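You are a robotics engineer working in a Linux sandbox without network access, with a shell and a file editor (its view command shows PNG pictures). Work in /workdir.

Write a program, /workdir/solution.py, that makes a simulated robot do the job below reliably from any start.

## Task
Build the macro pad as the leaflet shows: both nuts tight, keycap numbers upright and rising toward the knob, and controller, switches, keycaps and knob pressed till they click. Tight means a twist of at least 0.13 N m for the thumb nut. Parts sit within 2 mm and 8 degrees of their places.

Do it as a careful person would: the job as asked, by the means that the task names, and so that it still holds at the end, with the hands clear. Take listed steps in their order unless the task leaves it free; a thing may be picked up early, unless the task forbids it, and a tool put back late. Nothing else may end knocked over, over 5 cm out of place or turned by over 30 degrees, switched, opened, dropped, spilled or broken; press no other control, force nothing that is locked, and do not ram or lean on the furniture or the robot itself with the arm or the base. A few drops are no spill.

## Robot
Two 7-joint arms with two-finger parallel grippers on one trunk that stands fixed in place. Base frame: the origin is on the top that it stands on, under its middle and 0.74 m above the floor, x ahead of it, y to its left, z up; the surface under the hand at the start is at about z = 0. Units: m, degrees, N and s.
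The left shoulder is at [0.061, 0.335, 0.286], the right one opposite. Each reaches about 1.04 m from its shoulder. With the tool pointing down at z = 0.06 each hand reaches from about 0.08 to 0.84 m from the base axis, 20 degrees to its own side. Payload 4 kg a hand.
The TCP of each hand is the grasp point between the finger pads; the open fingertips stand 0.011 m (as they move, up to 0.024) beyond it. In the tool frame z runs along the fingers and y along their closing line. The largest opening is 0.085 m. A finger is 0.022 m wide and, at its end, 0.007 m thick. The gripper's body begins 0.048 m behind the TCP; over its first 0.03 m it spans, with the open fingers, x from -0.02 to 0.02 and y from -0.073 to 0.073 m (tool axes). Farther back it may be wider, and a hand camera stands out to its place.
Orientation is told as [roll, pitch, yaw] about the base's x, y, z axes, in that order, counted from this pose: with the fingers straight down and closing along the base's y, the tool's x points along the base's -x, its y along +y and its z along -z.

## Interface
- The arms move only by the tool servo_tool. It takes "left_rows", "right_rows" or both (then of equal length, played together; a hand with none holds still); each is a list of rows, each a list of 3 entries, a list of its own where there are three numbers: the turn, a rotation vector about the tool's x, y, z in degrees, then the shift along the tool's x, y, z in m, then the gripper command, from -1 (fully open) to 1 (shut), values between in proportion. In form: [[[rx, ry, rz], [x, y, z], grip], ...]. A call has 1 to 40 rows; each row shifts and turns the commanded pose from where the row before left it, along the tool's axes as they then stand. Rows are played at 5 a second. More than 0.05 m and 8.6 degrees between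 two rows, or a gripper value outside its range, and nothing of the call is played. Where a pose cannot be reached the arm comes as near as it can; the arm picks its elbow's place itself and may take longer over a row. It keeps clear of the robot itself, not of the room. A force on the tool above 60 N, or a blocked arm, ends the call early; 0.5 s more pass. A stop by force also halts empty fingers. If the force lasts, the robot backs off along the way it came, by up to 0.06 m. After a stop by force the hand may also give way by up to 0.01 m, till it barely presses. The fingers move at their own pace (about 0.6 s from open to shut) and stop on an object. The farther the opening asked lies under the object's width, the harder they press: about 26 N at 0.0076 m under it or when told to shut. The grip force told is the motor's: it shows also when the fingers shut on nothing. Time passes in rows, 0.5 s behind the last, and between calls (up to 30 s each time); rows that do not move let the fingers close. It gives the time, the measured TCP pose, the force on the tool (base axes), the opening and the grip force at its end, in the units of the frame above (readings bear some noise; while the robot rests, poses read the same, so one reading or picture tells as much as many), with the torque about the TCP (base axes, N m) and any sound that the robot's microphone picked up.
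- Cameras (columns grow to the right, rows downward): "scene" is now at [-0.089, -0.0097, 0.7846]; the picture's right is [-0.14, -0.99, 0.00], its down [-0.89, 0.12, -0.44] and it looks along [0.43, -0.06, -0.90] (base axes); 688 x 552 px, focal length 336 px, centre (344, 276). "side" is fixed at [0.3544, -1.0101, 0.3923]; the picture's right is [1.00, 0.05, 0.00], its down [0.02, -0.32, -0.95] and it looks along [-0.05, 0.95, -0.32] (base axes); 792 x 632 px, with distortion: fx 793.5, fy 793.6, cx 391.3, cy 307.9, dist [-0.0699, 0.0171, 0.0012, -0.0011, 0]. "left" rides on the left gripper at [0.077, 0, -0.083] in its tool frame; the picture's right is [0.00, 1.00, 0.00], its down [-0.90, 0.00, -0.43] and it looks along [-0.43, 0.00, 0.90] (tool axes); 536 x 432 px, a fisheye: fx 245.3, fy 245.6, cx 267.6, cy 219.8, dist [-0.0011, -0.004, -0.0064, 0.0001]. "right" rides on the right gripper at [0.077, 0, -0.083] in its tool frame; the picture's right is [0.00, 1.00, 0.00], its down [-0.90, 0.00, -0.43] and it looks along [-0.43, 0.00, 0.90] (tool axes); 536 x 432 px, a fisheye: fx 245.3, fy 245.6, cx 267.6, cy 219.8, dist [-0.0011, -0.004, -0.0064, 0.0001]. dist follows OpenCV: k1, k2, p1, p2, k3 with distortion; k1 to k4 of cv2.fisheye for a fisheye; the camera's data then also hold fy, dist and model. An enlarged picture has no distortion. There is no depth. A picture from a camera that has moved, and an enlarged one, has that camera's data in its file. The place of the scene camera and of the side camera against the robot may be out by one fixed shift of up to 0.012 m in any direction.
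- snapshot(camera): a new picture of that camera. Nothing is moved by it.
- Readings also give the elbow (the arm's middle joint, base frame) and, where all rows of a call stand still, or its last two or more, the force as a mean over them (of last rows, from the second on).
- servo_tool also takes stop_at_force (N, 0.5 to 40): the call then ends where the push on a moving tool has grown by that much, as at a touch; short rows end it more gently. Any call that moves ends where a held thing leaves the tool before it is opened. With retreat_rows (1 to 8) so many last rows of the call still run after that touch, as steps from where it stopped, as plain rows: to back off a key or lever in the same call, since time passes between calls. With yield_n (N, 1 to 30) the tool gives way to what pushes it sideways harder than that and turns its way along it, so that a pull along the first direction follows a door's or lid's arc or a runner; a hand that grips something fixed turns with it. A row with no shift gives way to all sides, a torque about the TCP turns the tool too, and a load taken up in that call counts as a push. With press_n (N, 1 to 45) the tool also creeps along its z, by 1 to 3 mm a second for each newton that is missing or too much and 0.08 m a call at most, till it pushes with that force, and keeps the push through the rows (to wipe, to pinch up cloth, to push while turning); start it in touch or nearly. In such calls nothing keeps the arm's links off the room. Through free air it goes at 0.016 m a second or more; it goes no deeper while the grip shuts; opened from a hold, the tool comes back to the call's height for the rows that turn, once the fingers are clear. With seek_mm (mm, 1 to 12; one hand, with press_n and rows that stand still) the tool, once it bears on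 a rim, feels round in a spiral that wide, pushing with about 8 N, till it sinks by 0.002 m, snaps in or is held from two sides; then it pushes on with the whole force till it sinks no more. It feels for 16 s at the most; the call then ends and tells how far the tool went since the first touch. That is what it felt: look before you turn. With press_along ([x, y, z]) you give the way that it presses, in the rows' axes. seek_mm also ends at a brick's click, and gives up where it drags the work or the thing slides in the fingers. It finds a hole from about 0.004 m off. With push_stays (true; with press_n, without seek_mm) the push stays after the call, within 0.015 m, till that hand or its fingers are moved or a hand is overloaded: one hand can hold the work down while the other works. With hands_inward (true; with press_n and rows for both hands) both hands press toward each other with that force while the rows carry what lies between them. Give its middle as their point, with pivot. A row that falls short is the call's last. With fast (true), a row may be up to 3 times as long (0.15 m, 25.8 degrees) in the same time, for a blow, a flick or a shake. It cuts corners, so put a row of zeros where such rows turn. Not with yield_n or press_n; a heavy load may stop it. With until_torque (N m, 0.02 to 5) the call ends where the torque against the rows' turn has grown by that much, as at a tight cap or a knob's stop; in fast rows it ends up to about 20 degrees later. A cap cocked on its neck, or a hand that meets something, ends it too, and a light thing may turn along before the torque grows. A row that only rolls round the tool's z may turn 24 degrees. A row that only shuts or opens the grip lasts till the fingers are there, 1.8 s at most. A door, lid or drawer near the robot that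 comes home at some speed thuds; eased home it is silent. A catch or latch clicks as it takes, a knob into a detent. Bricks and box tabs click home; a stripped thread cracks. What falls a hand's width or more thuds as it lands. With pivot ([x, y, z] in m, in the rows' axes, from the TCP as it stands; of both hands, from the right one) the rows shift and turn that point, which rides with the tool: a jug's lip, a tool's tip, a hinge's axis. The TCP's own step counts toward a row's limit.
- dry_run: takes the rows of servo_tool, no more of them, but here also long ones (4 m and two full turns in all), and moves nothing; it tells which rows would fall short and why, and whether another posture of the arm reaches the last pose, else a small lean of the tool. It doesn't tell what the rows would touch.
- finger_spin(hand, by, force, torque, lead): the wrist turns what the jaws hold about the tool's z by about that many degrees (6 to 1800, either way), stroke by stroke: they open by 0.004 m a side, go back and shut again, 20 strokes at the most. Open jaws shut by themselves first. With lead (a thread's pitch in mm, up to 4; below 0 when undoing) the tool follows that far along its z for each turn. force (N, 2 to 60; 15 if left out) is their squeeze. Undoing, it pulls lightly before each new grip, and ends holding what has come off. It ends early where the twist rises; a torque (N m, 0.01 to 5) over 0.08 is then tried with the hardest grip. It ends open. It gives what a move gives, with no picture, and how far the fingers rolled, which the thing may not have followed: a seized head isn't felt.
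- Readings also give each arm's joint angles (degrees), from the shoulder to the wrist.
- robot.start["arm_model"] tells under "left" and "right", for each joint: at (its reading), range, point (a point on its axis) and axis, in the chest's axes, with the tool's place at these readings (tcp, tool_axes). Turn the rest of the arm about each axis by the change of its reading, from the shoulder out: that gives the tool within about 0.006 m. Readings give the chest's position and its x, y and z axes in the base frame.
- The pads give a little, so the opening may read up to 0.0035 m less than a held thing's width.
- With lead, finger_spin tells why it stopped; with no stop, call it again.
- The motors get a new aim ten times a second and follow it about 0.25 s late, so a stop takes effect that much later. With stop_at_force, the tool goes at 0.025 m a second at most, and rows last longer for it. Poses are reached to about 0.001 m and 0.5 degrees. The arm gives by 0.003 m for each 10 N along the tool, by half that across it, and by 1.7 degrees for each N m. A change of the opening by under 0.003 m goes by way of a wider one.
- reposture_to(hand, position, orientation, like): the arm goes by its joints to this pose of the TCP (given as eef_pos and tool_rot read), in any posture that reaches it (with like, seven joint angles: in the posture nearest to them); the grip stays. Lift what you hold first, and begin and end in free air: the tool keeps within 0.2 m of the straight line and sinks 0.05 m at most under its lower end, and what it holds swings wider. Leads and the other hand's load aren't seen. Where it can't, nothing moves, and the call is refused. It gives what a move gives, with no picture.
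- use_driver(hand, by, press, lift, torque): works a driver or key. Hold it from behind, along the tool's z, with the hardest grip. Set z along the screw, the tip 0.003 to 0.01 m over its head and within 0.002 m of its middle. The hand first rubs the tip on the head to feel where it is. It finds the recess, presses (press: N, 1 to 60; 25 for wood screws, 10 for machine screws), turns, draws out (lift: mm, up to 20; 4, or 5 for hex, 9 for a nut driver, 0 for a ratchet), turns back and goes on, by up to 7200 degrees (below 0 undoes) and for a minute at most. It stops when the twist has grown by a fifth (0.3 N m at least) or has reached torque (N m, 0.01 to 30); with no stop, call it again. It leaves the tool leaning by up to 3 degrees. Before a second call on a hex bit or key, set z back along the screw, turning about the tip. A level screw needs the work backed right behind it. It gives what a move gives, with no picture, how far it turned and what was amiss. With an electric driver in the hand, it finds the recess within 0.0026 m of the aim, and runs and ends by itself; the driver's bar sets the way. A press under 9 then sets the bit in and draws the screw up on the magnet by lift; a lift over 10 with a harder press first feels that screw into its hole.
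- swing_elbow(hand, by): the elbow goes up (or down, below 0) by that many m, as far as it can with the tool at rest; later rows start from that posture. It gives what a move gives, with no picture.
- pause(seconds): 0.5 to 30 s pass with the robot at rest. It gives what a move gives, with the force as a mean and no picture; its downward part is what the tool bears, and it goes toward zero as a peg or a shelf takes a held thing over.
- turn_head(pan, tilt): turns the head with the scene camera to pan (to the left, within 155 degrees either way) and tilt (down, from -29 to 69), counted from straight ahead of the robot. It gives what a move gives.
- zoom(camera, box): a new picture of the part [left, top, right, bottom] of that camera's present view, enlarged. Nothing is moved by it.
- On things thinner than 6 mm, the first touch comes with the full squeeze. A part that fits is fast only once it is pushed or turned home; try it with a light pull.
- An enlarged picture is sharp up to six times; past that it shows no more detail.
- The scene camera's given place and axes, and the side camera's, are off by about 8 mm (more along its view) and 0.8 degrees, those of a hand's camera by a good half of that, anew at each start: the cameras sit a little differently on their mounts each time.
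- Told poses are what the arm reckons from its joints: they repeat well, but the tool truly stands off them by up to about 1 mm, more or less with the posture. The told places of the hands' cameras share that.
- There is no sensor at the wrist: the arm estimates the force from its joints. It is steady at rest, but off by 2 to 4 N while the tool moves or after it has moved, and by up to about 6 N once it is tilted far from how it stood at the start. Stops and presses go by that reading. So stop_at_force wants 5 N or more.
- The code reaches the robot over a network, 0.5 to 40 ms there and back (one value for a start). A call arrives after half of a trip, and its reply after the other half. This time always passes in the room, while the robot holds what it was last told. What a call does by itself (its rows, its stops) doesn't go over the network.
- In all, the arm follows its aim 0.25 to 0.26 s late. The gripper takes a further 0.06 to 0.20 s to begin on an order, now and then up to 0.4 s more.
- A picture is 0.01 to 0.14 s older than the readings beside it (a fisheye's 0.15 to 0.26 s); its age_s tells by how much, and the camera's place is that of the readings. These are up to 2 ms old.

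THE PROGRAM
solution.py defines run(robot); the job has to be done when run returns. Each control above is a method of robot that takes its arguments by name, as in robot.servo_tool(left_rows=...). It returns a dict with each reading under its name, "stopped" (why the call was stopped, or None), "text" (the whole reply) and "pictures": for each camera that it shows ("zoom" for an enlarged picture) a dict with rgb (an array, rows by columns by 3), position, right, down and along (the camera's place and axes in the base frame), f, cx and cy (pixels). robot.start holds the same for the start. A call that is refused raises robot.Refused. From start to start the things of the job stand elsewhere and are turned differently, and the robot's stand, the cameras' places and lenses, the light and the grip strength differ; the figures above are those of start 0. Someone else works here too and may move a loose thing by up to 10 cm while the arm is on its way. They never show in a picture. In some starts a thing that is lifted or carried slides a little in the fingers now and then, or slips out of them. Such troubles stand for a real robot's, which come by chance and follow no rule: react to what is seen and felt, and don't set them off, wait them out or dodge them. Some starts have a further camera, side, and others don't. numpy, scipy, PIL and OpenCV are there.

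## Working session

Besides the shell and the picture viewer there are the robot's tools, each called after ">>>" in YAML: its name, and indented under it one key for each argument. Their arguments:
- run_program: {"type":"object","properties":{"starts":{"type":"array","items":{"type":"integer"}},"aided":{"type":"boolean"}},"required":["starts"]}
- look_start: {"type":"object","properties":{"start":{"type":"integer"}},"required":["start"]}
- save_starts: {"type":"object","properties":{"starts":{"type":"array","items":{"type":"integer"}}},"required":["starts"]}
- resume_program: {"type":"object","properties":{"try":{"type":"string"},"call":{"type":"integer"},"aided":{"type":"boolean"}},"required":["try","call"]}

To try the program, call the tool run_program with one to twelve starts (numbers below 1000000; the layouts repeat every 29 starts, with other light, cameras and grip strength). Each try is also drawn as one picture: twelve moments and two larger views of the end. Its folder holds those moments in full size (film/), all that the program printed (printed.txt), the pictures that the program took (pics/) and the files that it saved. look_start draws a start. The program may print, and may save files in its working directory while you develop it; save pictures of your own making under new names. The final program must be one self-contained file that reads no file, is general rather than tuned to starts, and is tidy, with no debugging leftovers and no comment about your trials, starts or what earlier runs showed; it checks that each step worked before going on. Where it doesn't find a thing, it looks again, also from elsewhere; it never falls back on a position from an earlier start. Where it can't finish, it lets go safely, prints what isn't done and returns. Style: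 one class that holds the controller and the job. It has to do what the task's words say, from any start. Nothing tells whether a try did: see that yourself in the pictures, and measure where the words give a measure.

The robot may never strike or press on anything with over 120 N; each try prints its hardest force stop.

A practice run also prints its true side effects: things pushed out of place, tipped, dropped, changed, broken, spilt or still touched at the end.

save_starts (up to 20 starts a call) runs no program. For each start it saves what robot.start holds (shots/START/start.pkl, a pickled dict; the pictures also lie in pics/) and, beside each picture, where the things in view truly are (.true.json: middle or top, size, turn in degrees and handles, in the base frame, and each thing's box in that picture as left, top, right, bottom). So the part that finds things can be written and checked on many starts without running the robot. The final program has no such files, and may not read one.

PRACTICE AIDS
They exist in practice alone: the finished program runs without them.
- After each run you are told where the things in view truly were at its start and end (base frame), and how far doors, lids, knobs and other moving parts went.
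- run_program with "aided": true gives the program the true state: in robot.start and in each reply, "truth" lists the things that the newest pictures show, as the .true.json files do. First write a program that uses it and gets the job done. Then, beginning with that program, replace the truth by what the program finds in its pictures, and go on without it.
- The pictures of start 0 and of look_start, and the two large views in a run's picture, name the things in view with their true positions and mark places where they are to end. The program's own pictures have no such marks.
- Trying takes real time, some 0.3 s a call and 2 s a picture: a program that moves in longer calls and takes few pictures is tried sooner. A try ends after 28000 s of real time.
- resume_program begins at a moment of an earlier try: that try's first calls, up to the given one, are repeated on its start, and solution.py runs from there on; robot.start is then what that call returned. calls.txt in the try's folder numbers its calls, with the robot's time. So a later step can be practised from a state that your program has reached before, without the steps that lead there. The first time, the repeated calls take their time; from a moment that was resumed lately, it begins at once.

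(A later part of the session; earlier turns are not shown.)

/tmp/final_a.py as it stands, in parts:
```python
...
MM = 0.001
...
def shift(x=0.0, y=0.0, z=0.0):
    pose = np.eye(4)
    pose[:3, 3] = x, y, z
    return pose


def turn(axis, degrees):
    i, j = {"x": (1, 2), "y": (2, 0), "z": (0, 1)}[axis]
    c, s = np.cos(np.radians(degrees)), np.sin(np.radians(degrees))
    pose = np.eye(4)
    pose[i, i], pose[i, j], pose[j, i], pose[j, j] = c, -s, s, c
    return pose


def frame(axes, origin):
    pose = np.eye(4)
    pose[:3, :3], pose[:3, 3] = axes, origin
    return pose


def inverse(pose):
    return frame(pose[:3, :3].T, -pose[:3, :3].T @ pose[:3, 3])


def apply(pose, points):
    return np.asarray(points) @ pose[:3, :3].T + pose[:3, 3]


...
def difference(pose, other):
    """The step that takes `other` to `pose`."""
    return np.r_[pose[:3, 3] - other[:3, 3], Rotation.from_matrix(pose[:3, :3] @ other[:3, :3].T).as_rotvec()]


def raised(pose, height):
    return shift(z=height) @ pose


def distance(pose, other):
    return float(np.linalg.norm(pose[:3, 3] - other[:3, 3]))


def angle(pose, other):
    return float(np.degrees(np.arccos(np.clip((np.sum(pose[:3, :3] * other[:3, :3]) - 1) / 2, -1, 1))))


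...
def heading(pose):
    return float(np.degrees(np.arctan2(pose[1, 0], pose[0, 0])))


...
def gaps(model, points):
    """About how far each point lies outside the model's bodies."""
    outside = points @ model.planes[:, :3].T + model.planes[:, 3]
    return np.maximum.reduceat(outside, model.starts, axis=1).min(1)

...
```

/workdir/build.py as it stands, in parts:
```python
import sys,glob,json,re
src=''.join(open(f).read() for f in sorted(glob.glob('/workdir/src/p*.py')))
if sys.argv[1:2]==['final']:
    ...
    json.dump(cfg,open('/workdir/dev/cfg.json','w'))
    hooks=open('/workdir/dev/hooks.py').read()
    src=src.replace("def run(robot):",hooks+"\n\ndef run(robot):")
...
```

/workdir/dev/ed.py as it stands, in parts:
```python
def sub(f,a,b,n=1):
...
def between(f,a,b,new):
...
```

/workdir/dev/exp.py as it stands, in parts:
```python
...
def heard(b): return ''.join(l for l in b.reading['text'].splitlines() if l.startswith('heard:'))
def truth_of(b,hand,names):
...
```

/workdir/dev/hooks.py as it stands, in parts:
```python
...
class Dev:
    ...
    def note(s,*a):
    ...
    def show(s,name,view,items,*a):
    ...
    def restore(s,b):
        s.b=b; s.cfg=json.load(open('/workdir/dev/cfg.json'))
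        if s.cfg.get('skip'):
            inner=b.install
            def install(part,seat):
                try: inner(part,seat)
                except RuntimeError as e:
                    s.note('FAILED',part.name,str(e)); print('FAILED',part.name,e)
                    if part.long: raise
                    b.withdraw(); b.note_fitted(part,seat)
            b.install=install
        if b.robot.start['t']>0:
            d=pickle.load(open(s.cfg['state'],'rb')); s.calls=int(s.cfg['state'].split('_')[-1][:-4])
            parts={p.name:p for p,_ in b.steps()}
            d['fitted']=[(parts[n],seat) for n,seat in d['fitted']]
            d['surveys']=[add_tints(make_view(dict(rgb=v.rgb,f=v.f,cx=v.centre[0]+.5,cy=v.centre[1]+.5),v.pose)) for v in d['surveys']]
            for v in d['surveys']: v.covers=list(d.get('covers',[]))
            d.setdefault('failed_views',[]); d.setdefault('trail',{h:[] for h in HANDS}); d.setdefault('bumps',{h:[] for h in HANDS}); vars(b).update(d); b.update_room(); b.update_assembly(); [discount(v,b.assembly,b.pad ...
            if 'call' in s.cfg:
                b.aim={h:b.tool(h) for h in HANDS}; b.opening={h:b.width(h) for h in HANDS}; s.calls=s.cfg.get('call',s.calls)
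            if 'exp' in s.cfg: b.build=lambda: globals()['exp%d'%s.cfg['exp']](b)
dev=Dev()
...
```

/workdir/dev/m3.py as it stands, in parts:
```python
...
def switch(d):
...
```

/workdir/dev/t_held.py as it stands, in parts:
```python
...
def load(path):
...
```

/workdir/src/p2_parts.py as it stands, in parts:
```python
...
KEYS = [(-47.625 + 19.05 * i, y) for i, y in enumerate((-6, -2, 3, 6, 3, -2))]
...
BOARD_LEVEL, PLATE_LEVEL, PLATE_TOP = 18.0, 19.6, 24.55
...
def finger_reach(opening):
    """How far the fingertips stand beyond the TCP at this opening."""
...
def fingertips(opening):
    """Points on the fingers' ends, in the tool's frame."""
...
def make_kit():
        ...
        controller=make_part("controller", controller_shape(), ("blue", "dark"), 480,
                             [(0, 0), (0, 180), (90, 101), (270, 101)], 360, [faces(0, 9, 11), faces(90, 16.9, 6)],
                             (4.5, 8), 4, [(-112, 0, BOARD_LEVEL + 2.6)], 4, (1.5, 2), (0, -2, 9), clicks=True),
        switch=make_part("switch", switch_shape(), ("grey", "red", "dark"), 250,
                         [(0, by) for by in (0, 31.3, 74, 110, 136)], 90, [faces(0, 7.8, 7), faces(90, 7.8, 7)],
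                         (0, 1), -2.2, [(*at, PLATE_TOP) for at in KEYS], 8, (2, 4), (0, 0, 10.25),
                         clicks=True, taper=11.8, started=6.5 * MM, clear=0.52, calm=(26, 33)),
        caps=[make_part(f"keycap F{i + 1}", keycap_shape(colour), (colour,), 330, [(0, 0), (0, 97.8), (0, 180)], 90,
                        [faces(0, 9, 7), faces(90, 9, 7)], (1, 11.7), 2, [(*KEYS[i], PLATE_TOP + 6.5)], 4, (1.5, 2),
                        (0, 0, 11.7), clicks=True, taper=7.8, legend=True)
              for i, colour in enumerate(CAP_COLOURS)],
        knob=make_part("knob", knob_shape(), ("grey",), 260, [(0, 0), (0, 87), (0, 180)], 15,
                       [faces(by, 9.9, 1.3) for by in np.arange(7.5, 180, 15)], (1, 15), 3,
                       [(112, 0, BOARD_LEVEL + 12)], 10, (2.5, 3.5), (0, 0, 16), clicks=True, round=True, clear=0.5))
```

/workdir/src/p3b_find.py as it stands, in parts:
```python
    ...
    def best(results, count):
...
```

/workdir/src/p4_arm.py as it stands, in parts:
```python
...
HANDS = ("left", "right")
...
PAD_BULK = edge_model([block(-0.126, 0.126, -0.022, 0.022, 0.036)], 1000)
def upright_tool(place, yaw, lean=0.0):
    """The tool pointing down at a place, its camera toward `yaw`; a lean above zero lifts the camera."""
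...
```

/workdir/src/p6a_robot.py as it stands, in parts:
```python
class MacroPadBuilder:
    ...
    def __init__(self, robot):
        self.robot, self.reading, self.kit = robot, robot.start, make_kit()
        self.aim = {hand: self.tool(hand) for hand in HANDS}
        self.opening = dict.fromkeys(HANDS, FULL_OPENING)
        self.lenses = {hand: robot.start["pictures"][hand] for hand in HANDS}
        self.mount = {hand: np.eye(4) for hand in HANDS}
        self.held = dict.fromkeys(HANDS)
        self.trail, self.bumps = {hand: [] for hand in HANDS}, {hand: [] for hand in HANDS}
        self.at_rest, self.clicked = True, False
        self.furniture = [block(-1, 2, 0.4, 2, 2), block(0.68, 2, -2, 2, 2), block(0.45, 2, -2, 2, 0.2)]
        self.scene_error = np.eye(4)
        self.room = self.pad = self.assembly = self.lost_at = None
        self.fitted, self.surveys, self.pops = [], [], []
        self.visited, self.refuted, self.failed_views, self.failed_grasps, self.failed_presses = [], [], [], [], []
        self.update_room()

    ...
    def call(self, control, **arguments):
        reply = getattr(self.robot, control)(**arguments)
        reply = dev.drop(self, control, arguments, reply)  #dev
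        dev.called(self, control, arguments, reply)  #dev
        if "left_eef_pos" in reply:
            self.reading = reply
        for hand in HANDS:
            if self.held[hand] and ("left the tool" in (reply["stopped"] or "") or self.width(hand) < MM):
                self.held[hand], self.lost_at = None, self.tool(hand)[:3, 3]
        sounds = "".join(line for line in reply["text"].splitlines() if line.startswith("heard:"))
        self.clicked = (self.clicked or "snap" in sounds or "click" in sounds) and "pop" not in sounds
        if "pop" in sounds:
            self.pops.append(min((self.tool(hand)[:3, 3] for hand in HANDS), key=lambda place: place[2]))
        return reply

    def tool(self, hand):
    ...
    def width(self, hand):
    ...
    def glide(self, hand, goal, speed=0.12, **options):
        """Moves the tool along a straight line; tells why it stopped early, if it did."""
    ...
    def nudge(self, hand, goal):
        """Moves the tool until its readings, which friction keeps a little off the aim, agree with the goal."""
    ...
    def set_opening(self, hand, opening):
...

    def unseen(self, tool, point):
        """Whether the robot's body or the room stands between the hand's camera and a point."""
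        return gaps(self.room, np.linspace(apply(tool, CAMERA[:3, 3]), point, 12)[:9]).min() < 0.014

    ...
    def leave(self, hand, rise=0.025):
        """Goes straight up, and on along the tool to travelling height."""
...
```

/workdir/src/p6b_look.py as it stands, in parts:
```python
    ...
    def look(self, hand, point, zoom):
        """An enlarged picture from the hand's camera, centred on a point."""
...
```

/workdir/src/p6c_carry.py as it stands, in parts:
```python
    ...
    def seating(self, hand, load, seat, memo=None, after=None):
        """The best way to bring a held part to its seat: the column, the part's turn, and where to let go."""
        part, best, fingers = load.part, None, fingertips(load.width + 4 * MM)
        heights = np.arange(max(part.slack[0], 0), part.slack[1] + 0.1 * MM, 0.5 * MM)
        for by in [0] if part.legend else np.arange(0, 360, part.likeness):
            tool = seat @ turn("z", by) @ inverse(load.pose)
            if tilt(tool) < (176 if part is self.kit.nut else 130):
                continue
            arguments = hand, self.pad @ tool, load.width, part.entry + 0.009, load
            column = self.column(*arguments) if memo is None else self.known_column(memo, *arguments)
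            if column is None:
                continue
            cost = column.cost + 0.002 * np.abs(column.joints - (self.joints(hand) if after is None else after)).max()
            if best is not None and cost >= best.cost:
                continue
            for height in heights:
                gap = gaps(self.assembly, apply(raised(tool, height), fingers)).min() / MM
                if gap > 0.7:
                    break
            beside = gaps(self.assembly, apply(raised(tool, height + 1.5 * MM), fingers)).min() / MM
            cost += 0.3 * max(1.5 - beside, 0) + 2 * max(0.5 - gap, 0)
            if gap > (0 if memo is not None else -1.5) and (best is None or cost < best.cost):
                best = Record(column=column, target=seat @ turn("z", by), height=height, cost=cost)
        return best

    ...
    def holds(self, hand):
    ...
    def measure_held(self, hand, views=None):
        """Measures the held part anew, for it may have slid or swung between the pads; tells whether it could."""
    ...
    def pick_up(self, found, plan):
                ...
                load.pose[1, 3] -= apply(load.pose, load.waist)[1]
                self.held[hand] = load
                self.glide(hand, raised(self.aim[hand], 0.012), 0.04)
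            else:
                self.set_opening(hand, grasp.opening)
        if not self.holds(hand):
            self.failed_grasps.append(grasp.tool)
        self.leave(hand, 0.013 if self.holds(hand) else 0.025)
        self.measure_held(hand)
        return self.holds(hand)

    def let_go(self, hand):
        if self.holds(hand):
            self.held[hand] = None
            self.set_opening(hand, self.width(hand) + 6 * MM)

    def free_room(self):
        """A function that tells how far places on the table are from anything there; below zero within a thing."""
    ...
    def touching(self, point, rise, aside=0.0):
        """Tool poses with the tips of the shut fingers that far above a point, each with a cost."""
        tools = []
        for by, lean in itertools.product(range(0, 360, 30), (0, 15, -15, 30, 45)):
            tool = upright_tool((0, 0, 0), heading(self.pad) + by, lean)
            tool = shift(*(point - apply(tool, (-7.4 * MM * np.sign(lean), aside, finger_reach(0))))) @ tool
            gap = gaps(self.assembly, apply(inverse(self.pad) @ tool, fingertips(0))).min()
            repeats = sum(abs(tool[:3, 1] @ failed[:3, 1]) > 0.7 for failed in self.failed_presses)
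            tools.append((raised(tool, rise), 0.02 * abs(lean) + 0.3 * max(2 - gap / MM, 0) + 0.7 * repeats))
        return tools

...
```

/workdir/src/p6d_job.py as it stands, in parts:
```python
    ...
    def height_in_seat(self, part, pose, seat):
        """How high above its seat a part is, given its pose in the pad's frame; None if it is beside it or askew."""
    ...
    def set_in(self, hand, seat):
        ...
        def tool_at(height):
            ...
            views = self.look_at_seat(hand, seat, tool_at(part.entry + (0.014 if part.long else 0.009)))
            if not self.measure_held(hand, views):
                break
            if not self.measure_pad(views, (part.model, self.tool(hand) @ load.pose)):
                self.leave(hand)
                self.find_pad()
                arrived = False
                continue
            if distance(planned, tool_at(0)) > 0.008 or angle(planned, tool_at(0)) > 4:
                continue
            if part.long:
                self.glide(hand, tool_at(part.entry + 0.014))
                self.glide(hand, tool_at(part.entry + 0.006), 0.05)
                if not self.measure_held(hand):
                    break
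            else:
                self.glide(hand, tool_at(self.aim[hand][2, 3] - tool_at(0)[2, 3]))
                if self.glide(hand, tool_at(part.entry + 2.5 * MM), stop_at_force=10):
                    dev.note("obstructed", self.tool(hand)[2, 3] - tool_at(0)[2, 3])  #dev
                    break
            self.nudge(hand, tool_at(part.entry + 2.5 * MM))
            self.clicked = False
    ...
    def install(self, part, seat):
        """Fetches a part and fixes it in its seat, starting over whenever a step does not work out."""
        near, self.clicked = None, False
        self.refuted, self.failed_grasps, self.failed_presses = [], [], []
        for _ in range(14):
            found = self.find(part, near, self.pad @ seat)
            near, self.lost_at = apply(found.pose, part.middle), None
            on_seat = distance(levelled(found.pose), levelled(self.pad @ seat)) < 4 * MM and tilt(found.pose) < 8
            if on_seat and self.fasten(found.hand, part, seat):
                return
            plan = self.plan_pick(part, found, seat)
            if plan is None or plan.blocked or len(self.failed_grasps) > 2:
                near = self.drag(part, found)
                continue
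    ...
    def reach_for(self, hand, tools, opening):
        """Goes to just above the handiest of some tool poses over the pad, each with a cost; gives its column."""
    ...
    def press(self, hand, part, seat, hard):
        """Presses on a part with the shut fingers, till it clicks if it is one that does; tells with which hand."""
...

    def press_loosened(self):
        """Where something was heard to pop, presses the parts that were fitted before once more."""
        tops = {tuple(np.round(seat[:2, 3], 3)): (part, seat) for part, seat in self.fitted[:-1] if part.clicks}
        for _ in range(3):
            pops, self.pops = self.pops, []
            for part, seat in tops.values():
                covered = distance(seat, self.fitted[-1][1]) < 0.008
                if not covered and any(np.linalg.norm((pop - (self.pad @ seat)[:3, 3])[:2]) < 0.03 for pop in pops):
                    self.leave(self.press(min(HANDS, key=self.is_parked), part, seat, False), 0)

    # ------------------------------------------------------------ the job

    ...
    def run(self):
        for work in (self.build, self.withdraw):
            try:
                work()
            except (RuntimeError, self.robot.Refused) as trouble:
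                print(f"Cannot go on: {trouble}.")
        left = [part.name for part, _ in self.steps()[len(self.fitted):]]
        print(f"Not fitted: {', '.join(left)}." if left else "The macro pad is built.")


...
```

```bash
cd /workdir && cat >> dev/exp.py <<'EOF'

def exp7(b):
    cap=b.kit.caps[3]; seat=cap.seats[0]; hand='right'
    place=apply(b.pad@seat,(4*MM,0,2*MM+finger_reach(0.017)))
    column=b.reach_for(hand,[(upright_tool(place,heading(b.pad)+by),0) for by in (0,180)],0.028); hand=column.hand
    b.nudge(hand,column.bottom); b.set_opening(hand,0); print('shut',b.width(hand),heard(b),b.reading[f'{hand}_wrist_force'])
    T0=b.tool(hand); P=b.pad@seat@shift(z=-9*MM)
    def go(z,tw=0,see=False):
        b.glide(hand,P@shift(z=z*MM)@turn('z',tw)@inverse(P)@T0); h=heard(b); b.call('pause',seconds=0.5)
        d=difference(inverse(P)@b.tool(hand)@inverse(T0)@P,np.eye(4))
        s=''
        if see:
            r=b.robot.snapshot(camera=hand); s=[(t['name'][:6],t['foot_top_z'],t['yaw'],t['tilt']) for t in r['truth'] if t['name'] in('green keycap','key switch') and abs(t['centre'][1]-0.097)<0.008], r['text']
        print(z,tw,np.round(d[2]/MM,1),np.round(np.degrees(d[5]),1),b.reading[f'{hand}_wrist_force'][2],b.width(hand),h,heard(b),s)
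    go(1.5); go(-1); go(1.5); go(-1); go(1.5); go(6); go(-1,0,True); go(-1,-6); go(-1,-12,True); go(1.2,-12,True); go(1.2,0,True); go(6,0,True); go(0); go(-2); go(-4); go(-7,0,True); go(-1); go(1.5,0,True)
    go(-2,0); go(-2,10); go(-2,18,True); go(0,18); go(1,18,True); go(2,18,True); go(4,18,True); go(8,18,True); go(8,0,True)
    b.set_opening(hand,0.028)
EOF
python3 build.py state=/workdir/runs/042_start163/state_1506.pkl exp=7
```

```text
2119 lines
```

>>> resume_program:
  try: "042_start163"
  call: 1506
  aided: true

```text
start 163: the program ran to its end; ended at 2015 s after 80 calls; force stops 0; side effects: none; picture: runs/048_start163/film.png
truly, at the start (base frame, m): macro pad base middle [0.146, 0.086, 0.017], turned 70.0 degrees; circuit board middle [0.384, 0.177, 0.023], turned -95.0 degrees; switch plate middle [0.327, -0.067, 0.014], turned -69.0 degrees; thumb nut middle [0.419, -0.23, 0.006], turned 89.0 degrees; thumb nut middle [0.629, -0.235, 0.006], turned -179.0 degrees; blue controller middle [0.344, 0.447, 0.006], turned 101.0 degrees; key switch middle [0.35, 0.328, 0.008], turned 53.0 degrees; key switch middle [0.134, 0.262, 0.008], turned -57.0 degrees; key switch middle [0.455, 0.172, 0.008], turned -110.0 degrees; key switch middle [0.481, 0.299, 0.008], turned -74.0 degrees; key switch middle [0.406, 0.409, 0.008], turned 64.0 degrees; key switch middle [0.214, 0.388, 0.008], turned 103.0 degrees; red keycap middle [0.434, -0.112, 0.006], turned -55.0 degrees; orange keycap middle [0.224, -0.102, 0.006], turned -59.0 degrees; yellow keycap middle [0.217, -0.318, 0.006], turned -59.0 degrees; green keycap middle [0.208, -0.225, 0.006], turned -172.0 degrees
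truly, at the end (base frame, m): macro pad base middle [0.143, 0.086, 0.017], turned 69.0 degrees; circuit board middle [0.143, 0.086, 0.029], turned 69.0 degrees; switch plate middle [0.143, 0.086, 0.022], turned 69.0 degrees; thumb nut middle [0.112, 0.017, 0.03], turned 23.0 degrees; thumb nut middle [0.166, 0.159, 0.03], turned 54.0 degrees; blue controller middle [0.103, -0.019, 0.026], turned 70.0 degrees; key switch middle [0.364, 0.409, 0.007], turned -33.0 degrees; key switch middle [0.135, 0.058, 0.026], turned 69.0 degrees; key switch middle [0.132, 0.039, 0.026], turned 69.0 degrees; key switch middle [0.142, 0.097, 0.031], turned -125.0 degrees; key switch middle [0.03, 0.191, 0.007], turned 6.0 degrees; key switch middle [0.137, 0.078, 0.027], turned 70.0 degrees; red keycap middle [0.132, 0.039, 0.037], turned 69.0 degrees; orange keycap middle [0.135, 0.058, 0.037], turned 69.0 degrees; yellow keycap middle [0.137, 0.078, 0.038], turned 70.0 degrees; green keycap middle [0.142, 0.097, 0.042], turned 70.0 degrees
shut 0.0175  [-1.4, -1.1, 3.3]
1.5 0 1.5 0.1 1.5 0.0175 heard: pop  
-1 0 0.7 0.1 5.0 0.0175   
1.5 0 1.7 0.1 2.6 0.0175   
-1 0 0.8 0.1 6.3 0.0175   
1.5 0 1.6 0.1 1.5 0.0175   
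6 0 5.8 0.1 1.4 0.0175   
-1 0 0.0 0.1 6.3 0.0175   ([('key sw', [0.016, 0.035], -108.0, 0), ('green ', [0.031, 0.043], 69.0, 0)], 'taken')
-1 -6 0.0 -6.0 6.0 0.0175   
-1 -12 0.1 -11.7 5.2 0.0175   ([('key sw', [0.016, 0.035], -118.0, 1), ('green ', [0.031, 0.043], 57.0, 0)], 'taken')
1.2 -12 1.2 -11.9 2.1 0.0175 heard: pop  ([('key sw', [0.018, 0.036], -118.0, 0), ('green ', [0.032, 0.044], 57.0, 0)], 'taken')
1.2 0 1.3 -0.3 1.4 0.0175   ([('key sw', [0.018, 0.036], -108.0, 0), ('green ', [0.032, 0.044], 69.0, 0)], 'taken')
6 0 5.6 -0.3 1.9 0.0175   ([('key sw', [0.022, 0.04], -108.0, 0), ('green ', [0.037, 0.049], 69.0, 0)], 'taken')
0 0 1.1 -0.3 7.1 0.0175   
-2 0 -0.2 -0.3 9.0 0.0175   
-4 0 -0.2 -0.3 12.9 0.0175   
-7 0 -0.3 -0.3 18.8 0.0175   ([('key sw', [0.016, 0.035], -108.0, 0), ('green ', [0.031, 0.043], 69.0, 0)], 'taken')
-1 0 -0.2 -0.3 5.9 0.0175   
1.5 0 1.2 -0.3 1.6 0.0175   ([('key sw', [0.018, 0.036], -108.0, 0), ('green ', [0.032, 0.044], 69.0, 0)], 'taken')
-2 0 -0.1 -0.3 6.0 0.0175   
-2 10 -0.1 9.9 7.2 0.0175   
-2 18 0.0 17.4 7.7 0.0175   ([('key sw', [0.016, 0.035], -96.0, 0), ('green ', [0.031, 0.043], 86.0, 0)], 'taken')
0 18 0.2 17.4 5.5 0.0175   
1 18 1.0 17.9 2.1 0.0175 heard: pop  ([('key sw', [0.018, 0.036], -108.0, 1), ('green ', [0.032, 0.044], 87.0, 0)], 'taken')
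2 18 1.9 17.9 0.9 0.0175  heard: snap ([('key sw', [0.019, 0.037], -109.0, 0), ('green ', [0.033, 0.045], 87.0, 0)], 'taken')
4 18 4.1 17.9 0.7 0.0175   ([('key sw', [0.021, 0.039], -108.0, 0), ('green ', [0.035, 0.047], 87.0, 0)], 'taken')
8 18 8.2 17.9 0.3 0.0175   ([('key sw', [0.025, 0.043], -108.0, 0), ('green ', [0.039, 0.051], 87.0, 0)], 'taken')
8 0 7.7 0.1 1.7 0.0175   ([('key sw', [0.024, 0.043], -126.0, 0), ('green ', [0.039, 0.051], 69.0, 0)], 'taken')
The macro pad is built.
```

```bash
cd /workdir && cp -r src /tmp/src_042 && grep -n "def gaps" -A14 src/*.py | cut -d- -f3-; grep -n "pops\|PAD_BULK" src/*.py; cat dev/ed.py; grep -n "def leave" -A22 src/*.py | cut -d- -f3-; sed -n 1,30p src/p0_head.py
```

```text
src/p1_shapes.py:83:def gaps(model, points):
    """About how far each point lies outside the model's bodies."""
    outside = points @ model.planes[:, :3].T + model.planes[:, 3]
    return np.maximum.reduceat(outside, model.starts, axis=1).min(1)
src/p4_arm.py:103:PAD_BULK = edge_model([block(-0.126, 0.126, -0.022, 0.022, 0.036)], 1000)
src/p6a_robot.py:18:        self.fitted, self.surveys, self.pops = [], [], []
src/p6a_robot.py:36:            self.pops.append(min((self.tool(hand)[:3, 3] for hand in HANDS), key=lambda place: place[2]))
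src/p6a_robot.py:117:            least = min(least, np.min(gaps(PAD_BULK, apply(inverse(self.pad), body[:, :3])) - body[:, 3]))
src/p6c_carry.py:191:        bare[gaps(PAD_BULK, apply(inverse(self.pad), plan.places.reshape(-1, 3))).reshape(bare.shape) < 0.01] = 0
src/p6d_job.py:308:            pops, self.pops = self.pops, []
src/p6d_job.py:311:                if not covered and any(np.linalg.norm((pop - (self.pad @ seat)[:3, 3])[:2]) < 0.03 for pop in pops):
def sub(f,a,b,n=1):
    f='/workdir/'+f; s=open(f).read(); assert s.count(a)>=1,(f,a); assert n!=1 or s.count(a)==1,('many',f,a); open(f,'w').write(s.replace(a,b))
def between(f,a,b,new):
    f='/workdir/'+f; s=open(f).read(); i=s.index(a); j=s.index(b,i+1) if b else len(s); open(f,'w').write(s[:i]+new+s[j:])
src/p6a_robot.py:245:    def leave(self, hand, rise=0.025):
        """Goes straight up, and on along the tool to travelling height."""
        near = raised(self.aim[hand], rise)
        top = near @ shift(z=max(TRAVEL_HEIGHT - near[2, 3], 0) / near[2, 2])
        if tilt(near) < 175:
            self.glide(hand, near, 0.08)
        self.glide(hand, top)

    def effort(self, column):
        """What it costs to get to a column and work there."""
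        return column.cost + 0.002 * np.abs(column.joints - self.joints(column.hand)).max()
"""Builds the macro pad: board, plate, nuts, controller, switches, keycaps and knob, in that order.

Every part is found by its colour, measured by fitting an edge model to hand camera pictures,
measured again in the fingers, and led to its seat by what the same camera sees of the seat.
Lengths are in m, but the shapes of the parts are written in mm.
"""
import functools
import itertools
from types import SimpleNamespace as Record

import cv2
import numpy as np
from scipy.sparse.csgraph import dijkstra
from scipy.spatial.transform import Rotation

MM = 0.001
UP = np.array([0.0, 0.0, 1.0])
TABLE_LOW, TABLE_HIGH = (-0.12, -0.85), (0.9, 0.85)  # the stretch of the base frame's x and y that is searched


# ---------------------------------------------------------------- poses (4 x 4 matrices)

def shift(x=0.0, y=0.0, z=0.0):
    pose = np.eye(4)
    pose[:3, 3] = x, y, z
    return pose


def turn(axis, degrees):
    i, j = {"x": (1, 2), "y": (2, 0), "z": (0, 1)}[axis]
```

```bash
cd /workdir && cat > /tmp/e1.py <<'EOF'
exec(open('/workdir/dev/ed.py').read())
R='src/p6a_robot.py'; C='src/p6c_carry.py'; J='src/p6d_job.py'; P='src/p2_parts.py'
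sub(R,"self.at_rest, self.clicked = True, False","self.at_rest, self.clicked, self.clicks, self.unclicked = True, False, 0, 0")
sub(R,'''        self.clicked = (self.clicked or "snap" in sounds or "click" in sounds) and "pop" not in sounds
        if "pop" in sounds:
''','''        snaps, pops = sounds.count("snap") + sounds.count("click"), sounds.count("pop")
        self.clicked, self.clicks = (self.clicked or snaps > 0) and not pops, self.clicks + snaps - pops
        if pops:
''')
sub(R,'''            least = min(least, np.min(gaps(PAD_BULK, apply(inverse(self.pad), body[:, :3])) - body[:, 3]))
''','''            over_pad = np.min(gaps(PAD_BULK, apply(inverse(self.pad), body[:, :3])) - body[:, 3])
            least = min(least, over_pad - 0.012 * (self.clicks > 0))
''')
sub(R,'''    def unseen(self''','''    def berth(self, tool, opening):
        """The gap (mm) between the fingers and the fitted keycaps, given the tool's pose in the pad's frame."""
        return min((gaps(part.model, apply(inverse(seat) @ tool, fingertips(opening))).min() / MM
                    for part, seat in self.fitted if part.legend), default=100)

    def unseen(self''')
sub(C,'''            cost += 0.3 * max(1.5 - beside, 0) + 2 * max(0.5 - gap, 0)
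            if gap > (0 if memo is not None else -1.5) and (best is None or cost < best.cost):
''','''            berth = self.berth(raised(tool, height), load.width + 4 * MM)
            cost += 0.3 * max(1.5 - beside, 0) + 2 * max(0.5 - gap, 0) + 0.5 * max(3.5 - berth, 0)
            if min(gap, berth - 2.3) > (0 if memo is not None else -1.5) and (best is None or cost < best.cost):
''')
sub(C,'''            repeats = sum(abs(tool[:3, 1] @ failed[:3, 1]) > 0.7 for failed in self.failed_presses)
            tools.append((raised(tool, rise), 0.02 * abs(lean) + 0.3 * max(2 - gap / MM, 0) + 0.7 * repeats))
''','''            repeats = sum(abs(tool[:3, 1] @ failed[:3, 1]) > 0.7 for failed in self.failed_presses[-3:])
            crowded = 0.3 * max(2 - gap / MM, 0) + 2 * max(2 - self.berth(inverse(self.pad) @ tool, 0), 0) * (aside > 0)
            tools.append((raised(tool, rise), 0.02 * abs(lean) + crowded + 0.7 * repeats))
''')
sub(J,'''            if distance(planned, tool_at(0)) > 0.008 or angle(planned, tool_at(0)) > 4:
                continue
''','''            if distance(planned, tool_at(0)) > 0.008 or angle(planned, tool_at(0)) > 4:
                continue
            dev.note("berth", self.berth(inverse(self.pad) @ tool_at(way.height), load.width + 4 * MM))  #dev
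            if self.berth(inverse(self.pad) @ tool_at(way.height), load.width + 4 * MM) < 0.8:
                break
''')
sub(J,'''            self.measure_held(hand)
            height = self.height_in_seat(part, inverse(self.pad) @ self.tool(hand) @ load.pose, seat)
            if self.clicked or height is not None and height < part.started:
                return True
            self.glide(hand, raised(self.aim[hand], max(part.entry - (height or 0), 0) + 0.005), 0.04)
            misses += 1
            if misses == 3 or not self.holds(hand):
                break
''','''            if not self.clicked:
                self.measure_held(hand)
            if self.clicked:  # the least pull would now draw it out again, or the switch under it
                self.glide(hand, raised(self.tool(hand), -1.2 * MM))
                return True
            height = self.height_in_seat(part, inverse(self.pad) @ self.tool(hand) @ load.pose, seat)
            if height is not None and height < part.started and not (part.legend and self.clicks_missing()):
                return True
            self.glide(hand, raised(self.aim[hand], max(part.entry - (height or 0), 0) + 0.005), 0.04)
            misses += 1
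            if misses == 3 or not self.holds(hand) or part.legend and self.clicks_missing():
                break
''')
sub(J,'''        near, self.clicked = None, False
        self.refuted, self.failed_grasps, self.failed_presses = [], [], []
        for _ in range(14):
''','''        near, self.refuted, self.failed_grasps, self.failed_presses = None, [], [], []
        for _ in range(14):
            self.press_loosened()
''')
between(J,"    def press_loosened(self):","    # ------------------------------------------------------------ the job",'''    def clicks_missing(self):
        """How many fitted parts have popped loose or have not clicked, going by all that was heard."""
        return max(sum(part.clicks for part, _ in self.fitted) - self.clicks - self.unclicked, 0)

    def press_loosened(self):
        """While a click is missing, presses the fitted parts again, the likeliest first."""
        def unlikeliness(top):
            part, seat = top
            places = self.pops or [(self.pad @ self.fitted[-1][1])[:3, 3]]
            return min(np.linalg.norm((place - (self.pad @ seat)[:3, 3])[:2]) for place in places) + 0.03 * part.legend

        tops = {tuple(np.round(seat[:2, 3], 3)): (part, seat) for part, seat in self.fitted if part.clicks}
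        for hard, (part, seat) in itertools.product((False, True), sorted(tops.values(), key=unlikeliness)):
            for _ in range(8):
                pops, self.clicked = len(self.pops), False
                if self.clicks_missing():
                    self.leave(self.press(min(HANDS, key=self.is_parked), part, seat, hard), 0)
                if len(self.pops) == pops:
                    break
        if self.clicks_missing(): dev.note("UNCLICKED", self.clicks_missing())  #dev
        self.unclicked += self.clicks_missing()
        self.pops, self.clicked = [], False

''')
sub(J,'''        print(f"Not fitted: {', '.join(left)}." if left else "The macro pad is built.")
''','''        if left:
            print(f"Not fitted: {', '.join(left)}.")
        if self.unclicked:
            print(f"All the same, {self.unclicked} of the fitted parts came loose and did not click home again.")
        if not left and not self.unclicked:
            print("The macro pad is built.")
''')
sub(J,'print(f"All the same, {self.unclicked} of the fitted parts came loose and did not click home again.")','print(f"Parts that are in place but not clicked home: {self.unclicked}.")')
sub(P,'''[(*KEYS[i], PLATE_TOP + 6.5)], 4, (1.5, 2),
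                        (0, 0, 11.7), clicks=True, taper=7.8, legend=True)''','''[(*KEYS[i], PLATE_TOP + 6.5)], 4, (2.1, 2.1),
                        (0, 0, 11.7), clicks=True, taper=7.8, legend=True, started=3.5 * MM)''')
sub('dev/hooks.py',"d.setdefault('failed_views',[]);","d.setdefault('clicks',sum(p.clicks for p,_ in d['fitted'])); d.setdefault('unclicked',0); d.setdefault('failed_views',[]);")
EOF
python3 /tmp/e1.py && python3 build.py && grep -n "def is_parked" -A4 src/*.py | cut -d- -f3-; ls dev; cat dev/off.py | head -40
```

```text
2153 lines
src/p6a_robot.py:237:    def is_parked(self, hand):
        return np.abs(self.joints(hand) - PARKED)[:6].max() < 12

    def park(self, hand):
        for _ in range(3):
audit.py
calib.py
cams2.pkl
cams2b.pkl
capin.py
cfg.json
count.py
ed.py
exp.py
exp_old1.py
hooks.py
lib.py
m1.py
m2.py
m3.py
m4.py
m5.py
meas.py
off.py
pops.py
raw.py
rp.py
s2.pkl
stats.py
t_cam.py
t_cast.py
t_find.py
t_held.py
t_held2.py
t_knob.py
t_pad.py
t_path.py
t_path2.py
t_rec.py
t_reg.py
t_room.py
t_see.py
t_surv.py
t_sw.py
t_tum.py
t_wall.py
t_weak.py
# offline builder from a state pkl
import sys,pickle,glob,time
sys.path.insert(0,'/workdir')
exec(open('/workdir/solution.py').read())
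exec(open('/workdir/dev/lib.py').read()) if 0 else None
np.set_printoptions(precision=3,suppress=True,linewidth=170)
dev.note=lambda *a: None
def ob(path):
    d=pickle.load(open(path,'rb'))
    b=MacroPadBuilder.__new__(MacroPadBuilder); b.kit=make_kit(); d.setdefault('failed_views',[]); d.setdefault('trail',{h:[] for h in HANDS}); d.setdefault('bumps',{h:[] for h in HANDS}); vars(b).update(d)
    parts={p.name:p for p,_ in b.steps()}
    b.fitted=[(parts[n],seat) for n,seat in d['fitted']]
    b.surveys=[add_tints(make_view(dict(rgb=v.rgb,f=v.f,cx=v.centre[0]+.5,cy=v.centre[1]+.5),v.pose)) for v in d['surveys']]
    b.reading={}
    for h in HANDS: b.reading.update({f'{h}_width':0.03,f'{h}_joint angles':PARKED})
    b.update_room(); b.update_assembly(); return b
def dbg(path):
    d=pickle.load(open(path,'rb')); rgb=cv2.imdecode(d['png'],1)
    v=add_tints(make_view(dict(rgb=rgb,f=d['f'],cx=d['centre'][0]+.5,cy=d['centre'][1]+.5),d['pose'])); v.poses=d['poses']; v.d=d
    return v
```

```bash
cd /workdir && cat >> dev/exp.py <<'EOF'

def exp8(b):
    cap=b.kit.caps[3]; seat=cap.seats[0]; hand='right'
    place=apply(b.pad@seat,(4*MM,0,2*MM+finger_reach(0.017)))
    column=b.reach_for(hand,[(upright_tool(place,heading(b.pad)+by),0) for by in (0,180)],0.028); hand=column.hand
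    b.nudge(hand,column.bottom); b.set_opening(hand,0); print('shut',b.width(hand),heard(b),b.reading[f'{hand}_wrist_force'])
    T0=b.tool(hand); S=b.kit.switch.seats[3]; G=inverse(b.pad@S)@T0
    def go(x,y,z,see=False,**k):
        b.glide(hand,b.pad@shift(x*MM,y*MM,z*MM)@G,**k); h=heard(b); b.call('pause',seconds=0.5)
        d=(inverse(b.pad)@b.tool(hand)@inverse(G))[:3,3]/MM; s=''
        if see:
            r=b.robot.snapshot(camera=hand); s=[(t['name'][:6],t['centre'],t['yaw'],t['tilt']) for t in r['truth'] if t['name'] in('green keycap','key switch','macro pad base') and (t['centre'][1]>0.15 and 0.15<t['centre'][0]<0.25 or 'base' in t['name'])]
        print((x,y,z),np.round(d,1),np.round(b.pad[:3,:3].T@b.reading[f'{hand}_wrist_force'],1),b.width(hand),h,heard(b),s)
    x,y,z=S[:3,3]/MM
    go(x,y,60); go(136,0,60); go(136,0,22); go(136,0,14.5,True,speed=0.01,stop_at_force=6); go(134,0,15.5); go(133,0,15.5); go(132,0,15.5,True)
    dev.show('x',b.look(hand,apply(b.pad,(0.128,0,0.02)),4),[])
    for z in (16.5,17.5,18.5,19.5,21,23,26): go(132,0,z,z>19)
    go(140,0,50,True)
    b.set_opening(hand,0.028)
EOF
python3 build.py state=/workdir/runs/042_start163/state_1506.pkl exp=8
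```

```text
2153 lines
```

>>> resume_program:
  try: "042_start163"
  call: 1506
  aided: true

```text
start 163: the program ran to its end; ended at 1996 s after 52 calls; force stops 0; side effects: none; picture: runs/049_start163/film.png
truly, at the start (base frame, m): macro pad base middle [0.146, 0.086, 0.017], turned 70.0 degrees; circuit board middle [0.384, 0.177, 0.023], turned -95.0 degrees; switch plate middle [0.327, -0.067, 0.014], turned -69.0 degrees; thumb nut middle [0.419, -0.23, 0.006], turned 89.0 degrees; thumb nut middle [0.629, -0.235, 0.006], turned -179.0 degrees; blue controller middle [0.344, 0.447, 0.006], turned 101.0 degrees; key switch middle [0.35, 0.328, 0.008], turned 53.0 degrees; key switch middle [0.134, 0.262, 0.008], turned -57.0 degrees; key switch middle [0.455, 0.172, 0.008], turned -110.0 degrees; key switch middle [0.481, 0.299, 0.008], turned -74.0 degrees; key switch middle [0.406, 0.409, 0.008], turned 64.0 degrees; key switch middle [0.214, 0.388, 0.008], turned 103.0 degrees; red keycap middle [0.434, -0.112, 0.006], turned -55.0 degrees; orange keycap middle [0.224, -0.102, 0.006], turned -59.0 degrees; yellow keycap middle [0.217, -0.318, 0.006], turned -59.0 degrees; green keycap middle [0.208, -0.225, 0.006], turned -172.0 degrees
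truly, at the end (base frame, m): macro pad base middle [0.143, 0.086, 0.017], turned 69.0 degrees; circuit board middle [0.143, 0.086, 0.029], turned 69.0 degrees; switch plate middle [0.143, 0.086, 0.022], turned 69.0 degrees; thumb nut middle [0.112, 0.017, 0.03], turned 23.0 degrees; thumb nut middle [0.166, 0.159, 0.03], turned 54.0 degrees; blue controller middle [0.103, -0.019, 0.026], turned 70.0 degrees; key switch middle [0.364, 0.409, 0.007], turned -33.0 degrees; key switch middle [0.135, 0.058, 0.026], turned 69.0 degrees; key switch middle [0.132, 0.039, 0.026], turned 69.0 degrees; key switch middle [0.141, 0.097, 0.027], turned -111.0 degrees; key switch middle [0.03, 0.191, 0.007], turned 6.0 degrees; key switch middle [0.137, 0.078, 0.026], turned 70.0 degrees; red keycap middle [0.132, 0.039, 0.037], turned 69.0 degrees; orange keycap middle [0.135, 0.058, 0.037], turned 69.0 degrees; yellow keycap middle [0.137, 0.078, 0.037], turned 69.0 degrees; green keycap middle [0.119, 0.32, 0.006], turned -104.0 degrees
shut 0.0175  [-1.4, -1.1, 3.3]
(np.float64(9.525000000000006), np.float64(6.0), 60) [ 9.3  5.8 59.6] [ 0.  -0.3  1.4] 0.0175 heard: pop, pop  
(136, 0, 60) [135.8   0.   60.2] [ 0.  -1.   2.9] 0.0175   
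(136, 0, 22) [136.  -0.  22.] [-0.4 -1.5  2.2] 0.0175   
(136, 0, 14.5) [135.9  -0.3  14.5] [-1.  -1.7  3.4] 0.0175   [('macro ', [0.143, 0.086, 0.017], 69.0, 0), ('green ', [0.192, 0.213, 0.027], 69.0, 0)]
(134, 0, 15.5) [133.8   0.   15.4] [ 0.7 -0.8  2.8] 0.0175   
(133, 0, 15.5) [ 1.33e+02 -1.00e-01  1.53e+01] [ 1.4 -1.   0.5] 0.0175   
(132, 0, 15.5) [132.2  -0.6  15.2] [1.1 0.8 1.1] 0.0175   [('macro ', [0.143, 0.086, 0.017], 69.0, 0), ('green ', [0.191, 0.209, 0.027], 69.0, 0)]
(132, 0, 16.5) [132.2  -0.4  16.2] [-0.   0.3  1.9] 0.0175   
(132, 0, 17.5) [132.3  -0.5  17.1] [ 0.  -0.1  1.1] 0.0175   
(132, 0, 18.5) [132.   -0.4  18.2] [ 0.1 -0.6  1.8] 0.0175   
(132, 0, 19.5) [132.   -0.7  19. ] [-0.2 -0.9  3.1] 0.0175   [('macro ', [0.143, 0.086, 0.017], 69.0, 0), ('green ', [0.191, 0.209, 0.031], 69.0, 0)]
(132, 0, 21) [132.1  -0.6  20.9] [-0.7 -1.2  1.3] 0.0175   [('macro ', [0.143, 0.086, 0.017], 69.0, 0), ('green ', [0.191, 0.209, 0.033], 69.0, 0)]
(132, 0, 23) [132.2  -0.6  23. ] [ 0.1 -1.5  0.8] 0.0175   [('macro ', [0.143, 0.086, 0.017], 69.0, 0), ('green ', [0.191, 0.209, 0.035], 69.0, 0)]
(132, 0, 26) [131.7  -0.4  26. ] [ 0.3 -0.6  1.6] 0.0175   [('macro ', [0.143, 0.086, 0.017], 69.0, 0), ('green ', [0.191, 0.209, 0.038], 69.0, 0)]
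(140, 0, 50) [140.   -0.5  50.2] [-0.2 -0.3  1.2] 0.0175   [('macro ', [0.143, 0.086, 0.017], 69.0, 0), ('green ', [0.193, 0.217, 0.062], 69.0, 0)]
The macro pad is built.
```

```bash
cd /workdir && python3 - <<'EOF'
s=open('dev/exp.py').read()
s=s.replace("    go(x,y,60); go(136,0,60);","    go(x,y,z+1.5); go(x,y,z-2); go(x,y,60,speed=0.24); print(truth_of(b,hand,('green','switch')));  go(136,0,60);").replace("print((x,y,z),np.round(d,1)","print(np.round((x,y,z)),np.round(d,1)")
open('dev/exp.py','w').write(s)
EOF
python3 build.py state=/workdir/runs/042_start163/state_1506.pkl exp=8
```

```text
2153 lines
```

>>> resume_program:
  try: "042_start163"
  call: 1506
  aided: true

```text
start 163: the program ran to its end; ended at 1999 s after 57 calls; force stops 0; side effects: none; picture: runs/050_start163/film.png
truly, at the start (base frame, m): macro pad base middle [0.146, 0.086, 0.017], turned 70.0 degrees; circuit board middle [0.384, 0.177, 0.023], turned -95.0 degrees; switch plate middle [0.327, -0.067, 0.014], turned -69.0 degrees; thumb nut middle [0.419, -0.23, 0.006], turned 89.0 degrees; thumb nut middle [0.629, -0.235, 0.006], turned -179.0 degrees; blue controller middle [0.344, 0.447, 0.006], turned 101.0 degrees; key switch middle [0.35, 0.328, 0.008], turned 53.0 degrees; key switch middle [0.134, 0.262, 0.008], turned -57.0 degrees; key switch middle [0.455, 0.172, 0.008], turned -110.0 degrees; key switch middle [0.481, 0.299, 0.008], turned -74.0 degrees; key switch middle [0.406, 0.409, 0.008], turned 64.0 degrees; key switch middle [0.214, 0.388, 0.008], turned 103.0 degrees; red keycap middle [0.434, -0.112, 0.006], turned -55.0 degrees; orange keycap middle [0.224, -0.102, 0.006], turned -59.0 degrees; yellow keycap middle [0.217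, -0.318, 0.006], turned -59.0 degrees; green keycap middle [0.208, -0.225, 0.006], turned -172.0 degrees
truly, at the end (base frame, m): macro pad base middle [0.143, 0.086, 0.017], turned 69.0 degrees; circuit board middle [0.143, 0.086, 0.029], turned 69.0 degrees; switch plate middle [0.143, 0.086, 0.022], turned 69.0 degrees; thumb nut middle [0.112, 0.017, 0.03], turned 23.0 degrees; thumb nut middle [0.166, 0.159, 0.03], turned 54.0 degrees; blue controller middle [0.103, -0.019, 0.026], turned 70.0 degrees; key switch middle [0.364, 0.409, 0.007], turned -33.0 degrees; key switch middle [0.135, 0.058, 0.026], turned 69.0 degrees; key switch middle [0.132, 0.039, 0.026], turned 69.0 degrees; key switch middle [0.202, 0.233, 0.007], turned 74.0 degrees; key switch middle [0.03, 0.191, 0.007], turned 6.0 degrees; key switch middle [0.137, 0.078, 0.026], turned 70.0 degrees; red keycap middle [0.132, 0.039, 0.037], turned 69.0 degrees; orange keycap middle [0.135, 0.058, 0.037], turned 69.0 degrees; yellow keycap middle [0.137, 0.078, 0.037], turned 69.0 degrees; green keycap middle [0.186, 0.225, 0.008], turned -128.0 degrees
shut 0.0175 heard: pop [-0.4, -0.3, 3.8]
[10.  6. 26.] [ 9.6  6.4 25.9] [0.2 0.9 2.6] 0.0175   
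[10.  6. 23.] [ 9.6  6.4 24.4] [-1.  -0.4  6.3] 0.0175   
[10.  6. 60.] [ 9.2  6.2 60. ] [ 0.3 -0.2  2.2] 0.0175   
[('switch', [0.143, 0.086, 0.022], 0), ('key sw', [0.135, 0.058, 0.026], 0), ('key sw', [0.132, 0.039, 0.026], 0), ('key sw', [0.141, 0.097, 0.061], 0), ('key sw', [0.137, 0.078, 0.026], 0), ('green ', [0.141, 0.097, 0.073], 0)]
[136   0  60] [135.9   0.2  60.1] [-1.3 -0.7  2.2] 0.0175   
[136   0  22] [135.9   0.2  22. ] [-0.2 -0.1  3.1] 0.0175   
[136.   0.  14.] [136.    0.2  16. ] [ 0.6 -0.1  6. ] 0.0175   [('macro ', [0.143, 0.086, 0.017], 69.0, 0), ('key sw', [0.192, 0.213, 0.017], -108.0, 0), ('green ', [0.192, 0.213, 0.028], 69.0, 0)]
[134.   0.  16.] [134.3  -0.4  16.3] [1.  0.8 2.8] 0.0175   
[133.   0.  16.] [133.2   0.4  16.1] [ 1.1 -0.6  4.4] 0.0175   
[132.   0.  16.] [ 1.326e+02 -1.000e-01  1.630e+01] [ 2.3 -0.3  2.6] 0.0175   [('macro ', [0.143, 0.086, 0.017], 69.0, 0), ('key sw', [0.191, 0.21, 0.017], -108.0, 0), ('green ', [0.191, 0.21, 0.028], 69.0, 0)]
[132.   0.  16.] [ 1.326e+02 -1.000e-01  1.630e+01] [ 2.7 -0.5  2.5] 0.0175   
[132.   0.  18.] [132.9   0.4  17.3] [ 1.6 -0.7  2.7] 0.0175   
[132.   0.  18.] [1.326e+02 1.000e-01 1.750e+01] [ 3.5 -0.8  0.7] 0.0175   
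[132.   0.  20.] [132.9   0.2  20.1] [ 0.4 -1.1  2.5] 0.0175  heard: pop [('macro ', [0.143, 0.086, 0.017], 69.0, 0), ('key sw', [0.194, 0.218, 0.008], -110.0, 72), ('green ', [0.191, 0.21, 0.032], 69.0, 0)]
[132   0  21] [132.6   0.2  21. ] [ 0.  -0.1  1. ] 0.0175   [('macro ', [0.143, 0.086, 0.017], 69.0, 0), ('key sw', [0.196, 0.223, 0.007], 70.0, 110), ('green ', [0.191, 0.209, 0.033], 69.0, 0)]
[132   0  23] [132.4   0.   22.7] [-0.2 -1.2  1.6] 0.0175   [('macro ', [0.143, 0.086, 0.017], 69.0, 0), ('key sw', [0.196, 0.223, 0.007], 70.0, 110), ('green ', [0.191, 0.209, 0.035], 69.0, 0)]
[132   0  26] [1.323e+02 1.000e-01 2.620e+01] [ 0.7 -1.5  1.4] 0.0175   [('macro ', [0.143, 0.086, 0.017], 69.0, 0), ('key sw', [0.196, 0.223, 0.007], 70.0, 110), ('green ', [0.191, 0.209, 0.038], 69.0, 0)]
[140   0  50] [140.4   0.3  50.3] [ 0.3 -1.4  0.4] 0.0175   [('macro ', [0.143, 0.086, 0.017], 69.0, 0), ('key sw', [0.196, 0.223, 0.007], 70.0, 110), ('green ', [0.193, 0.217, 0.062], 69.0, 0)]
The macro pad is built.
```

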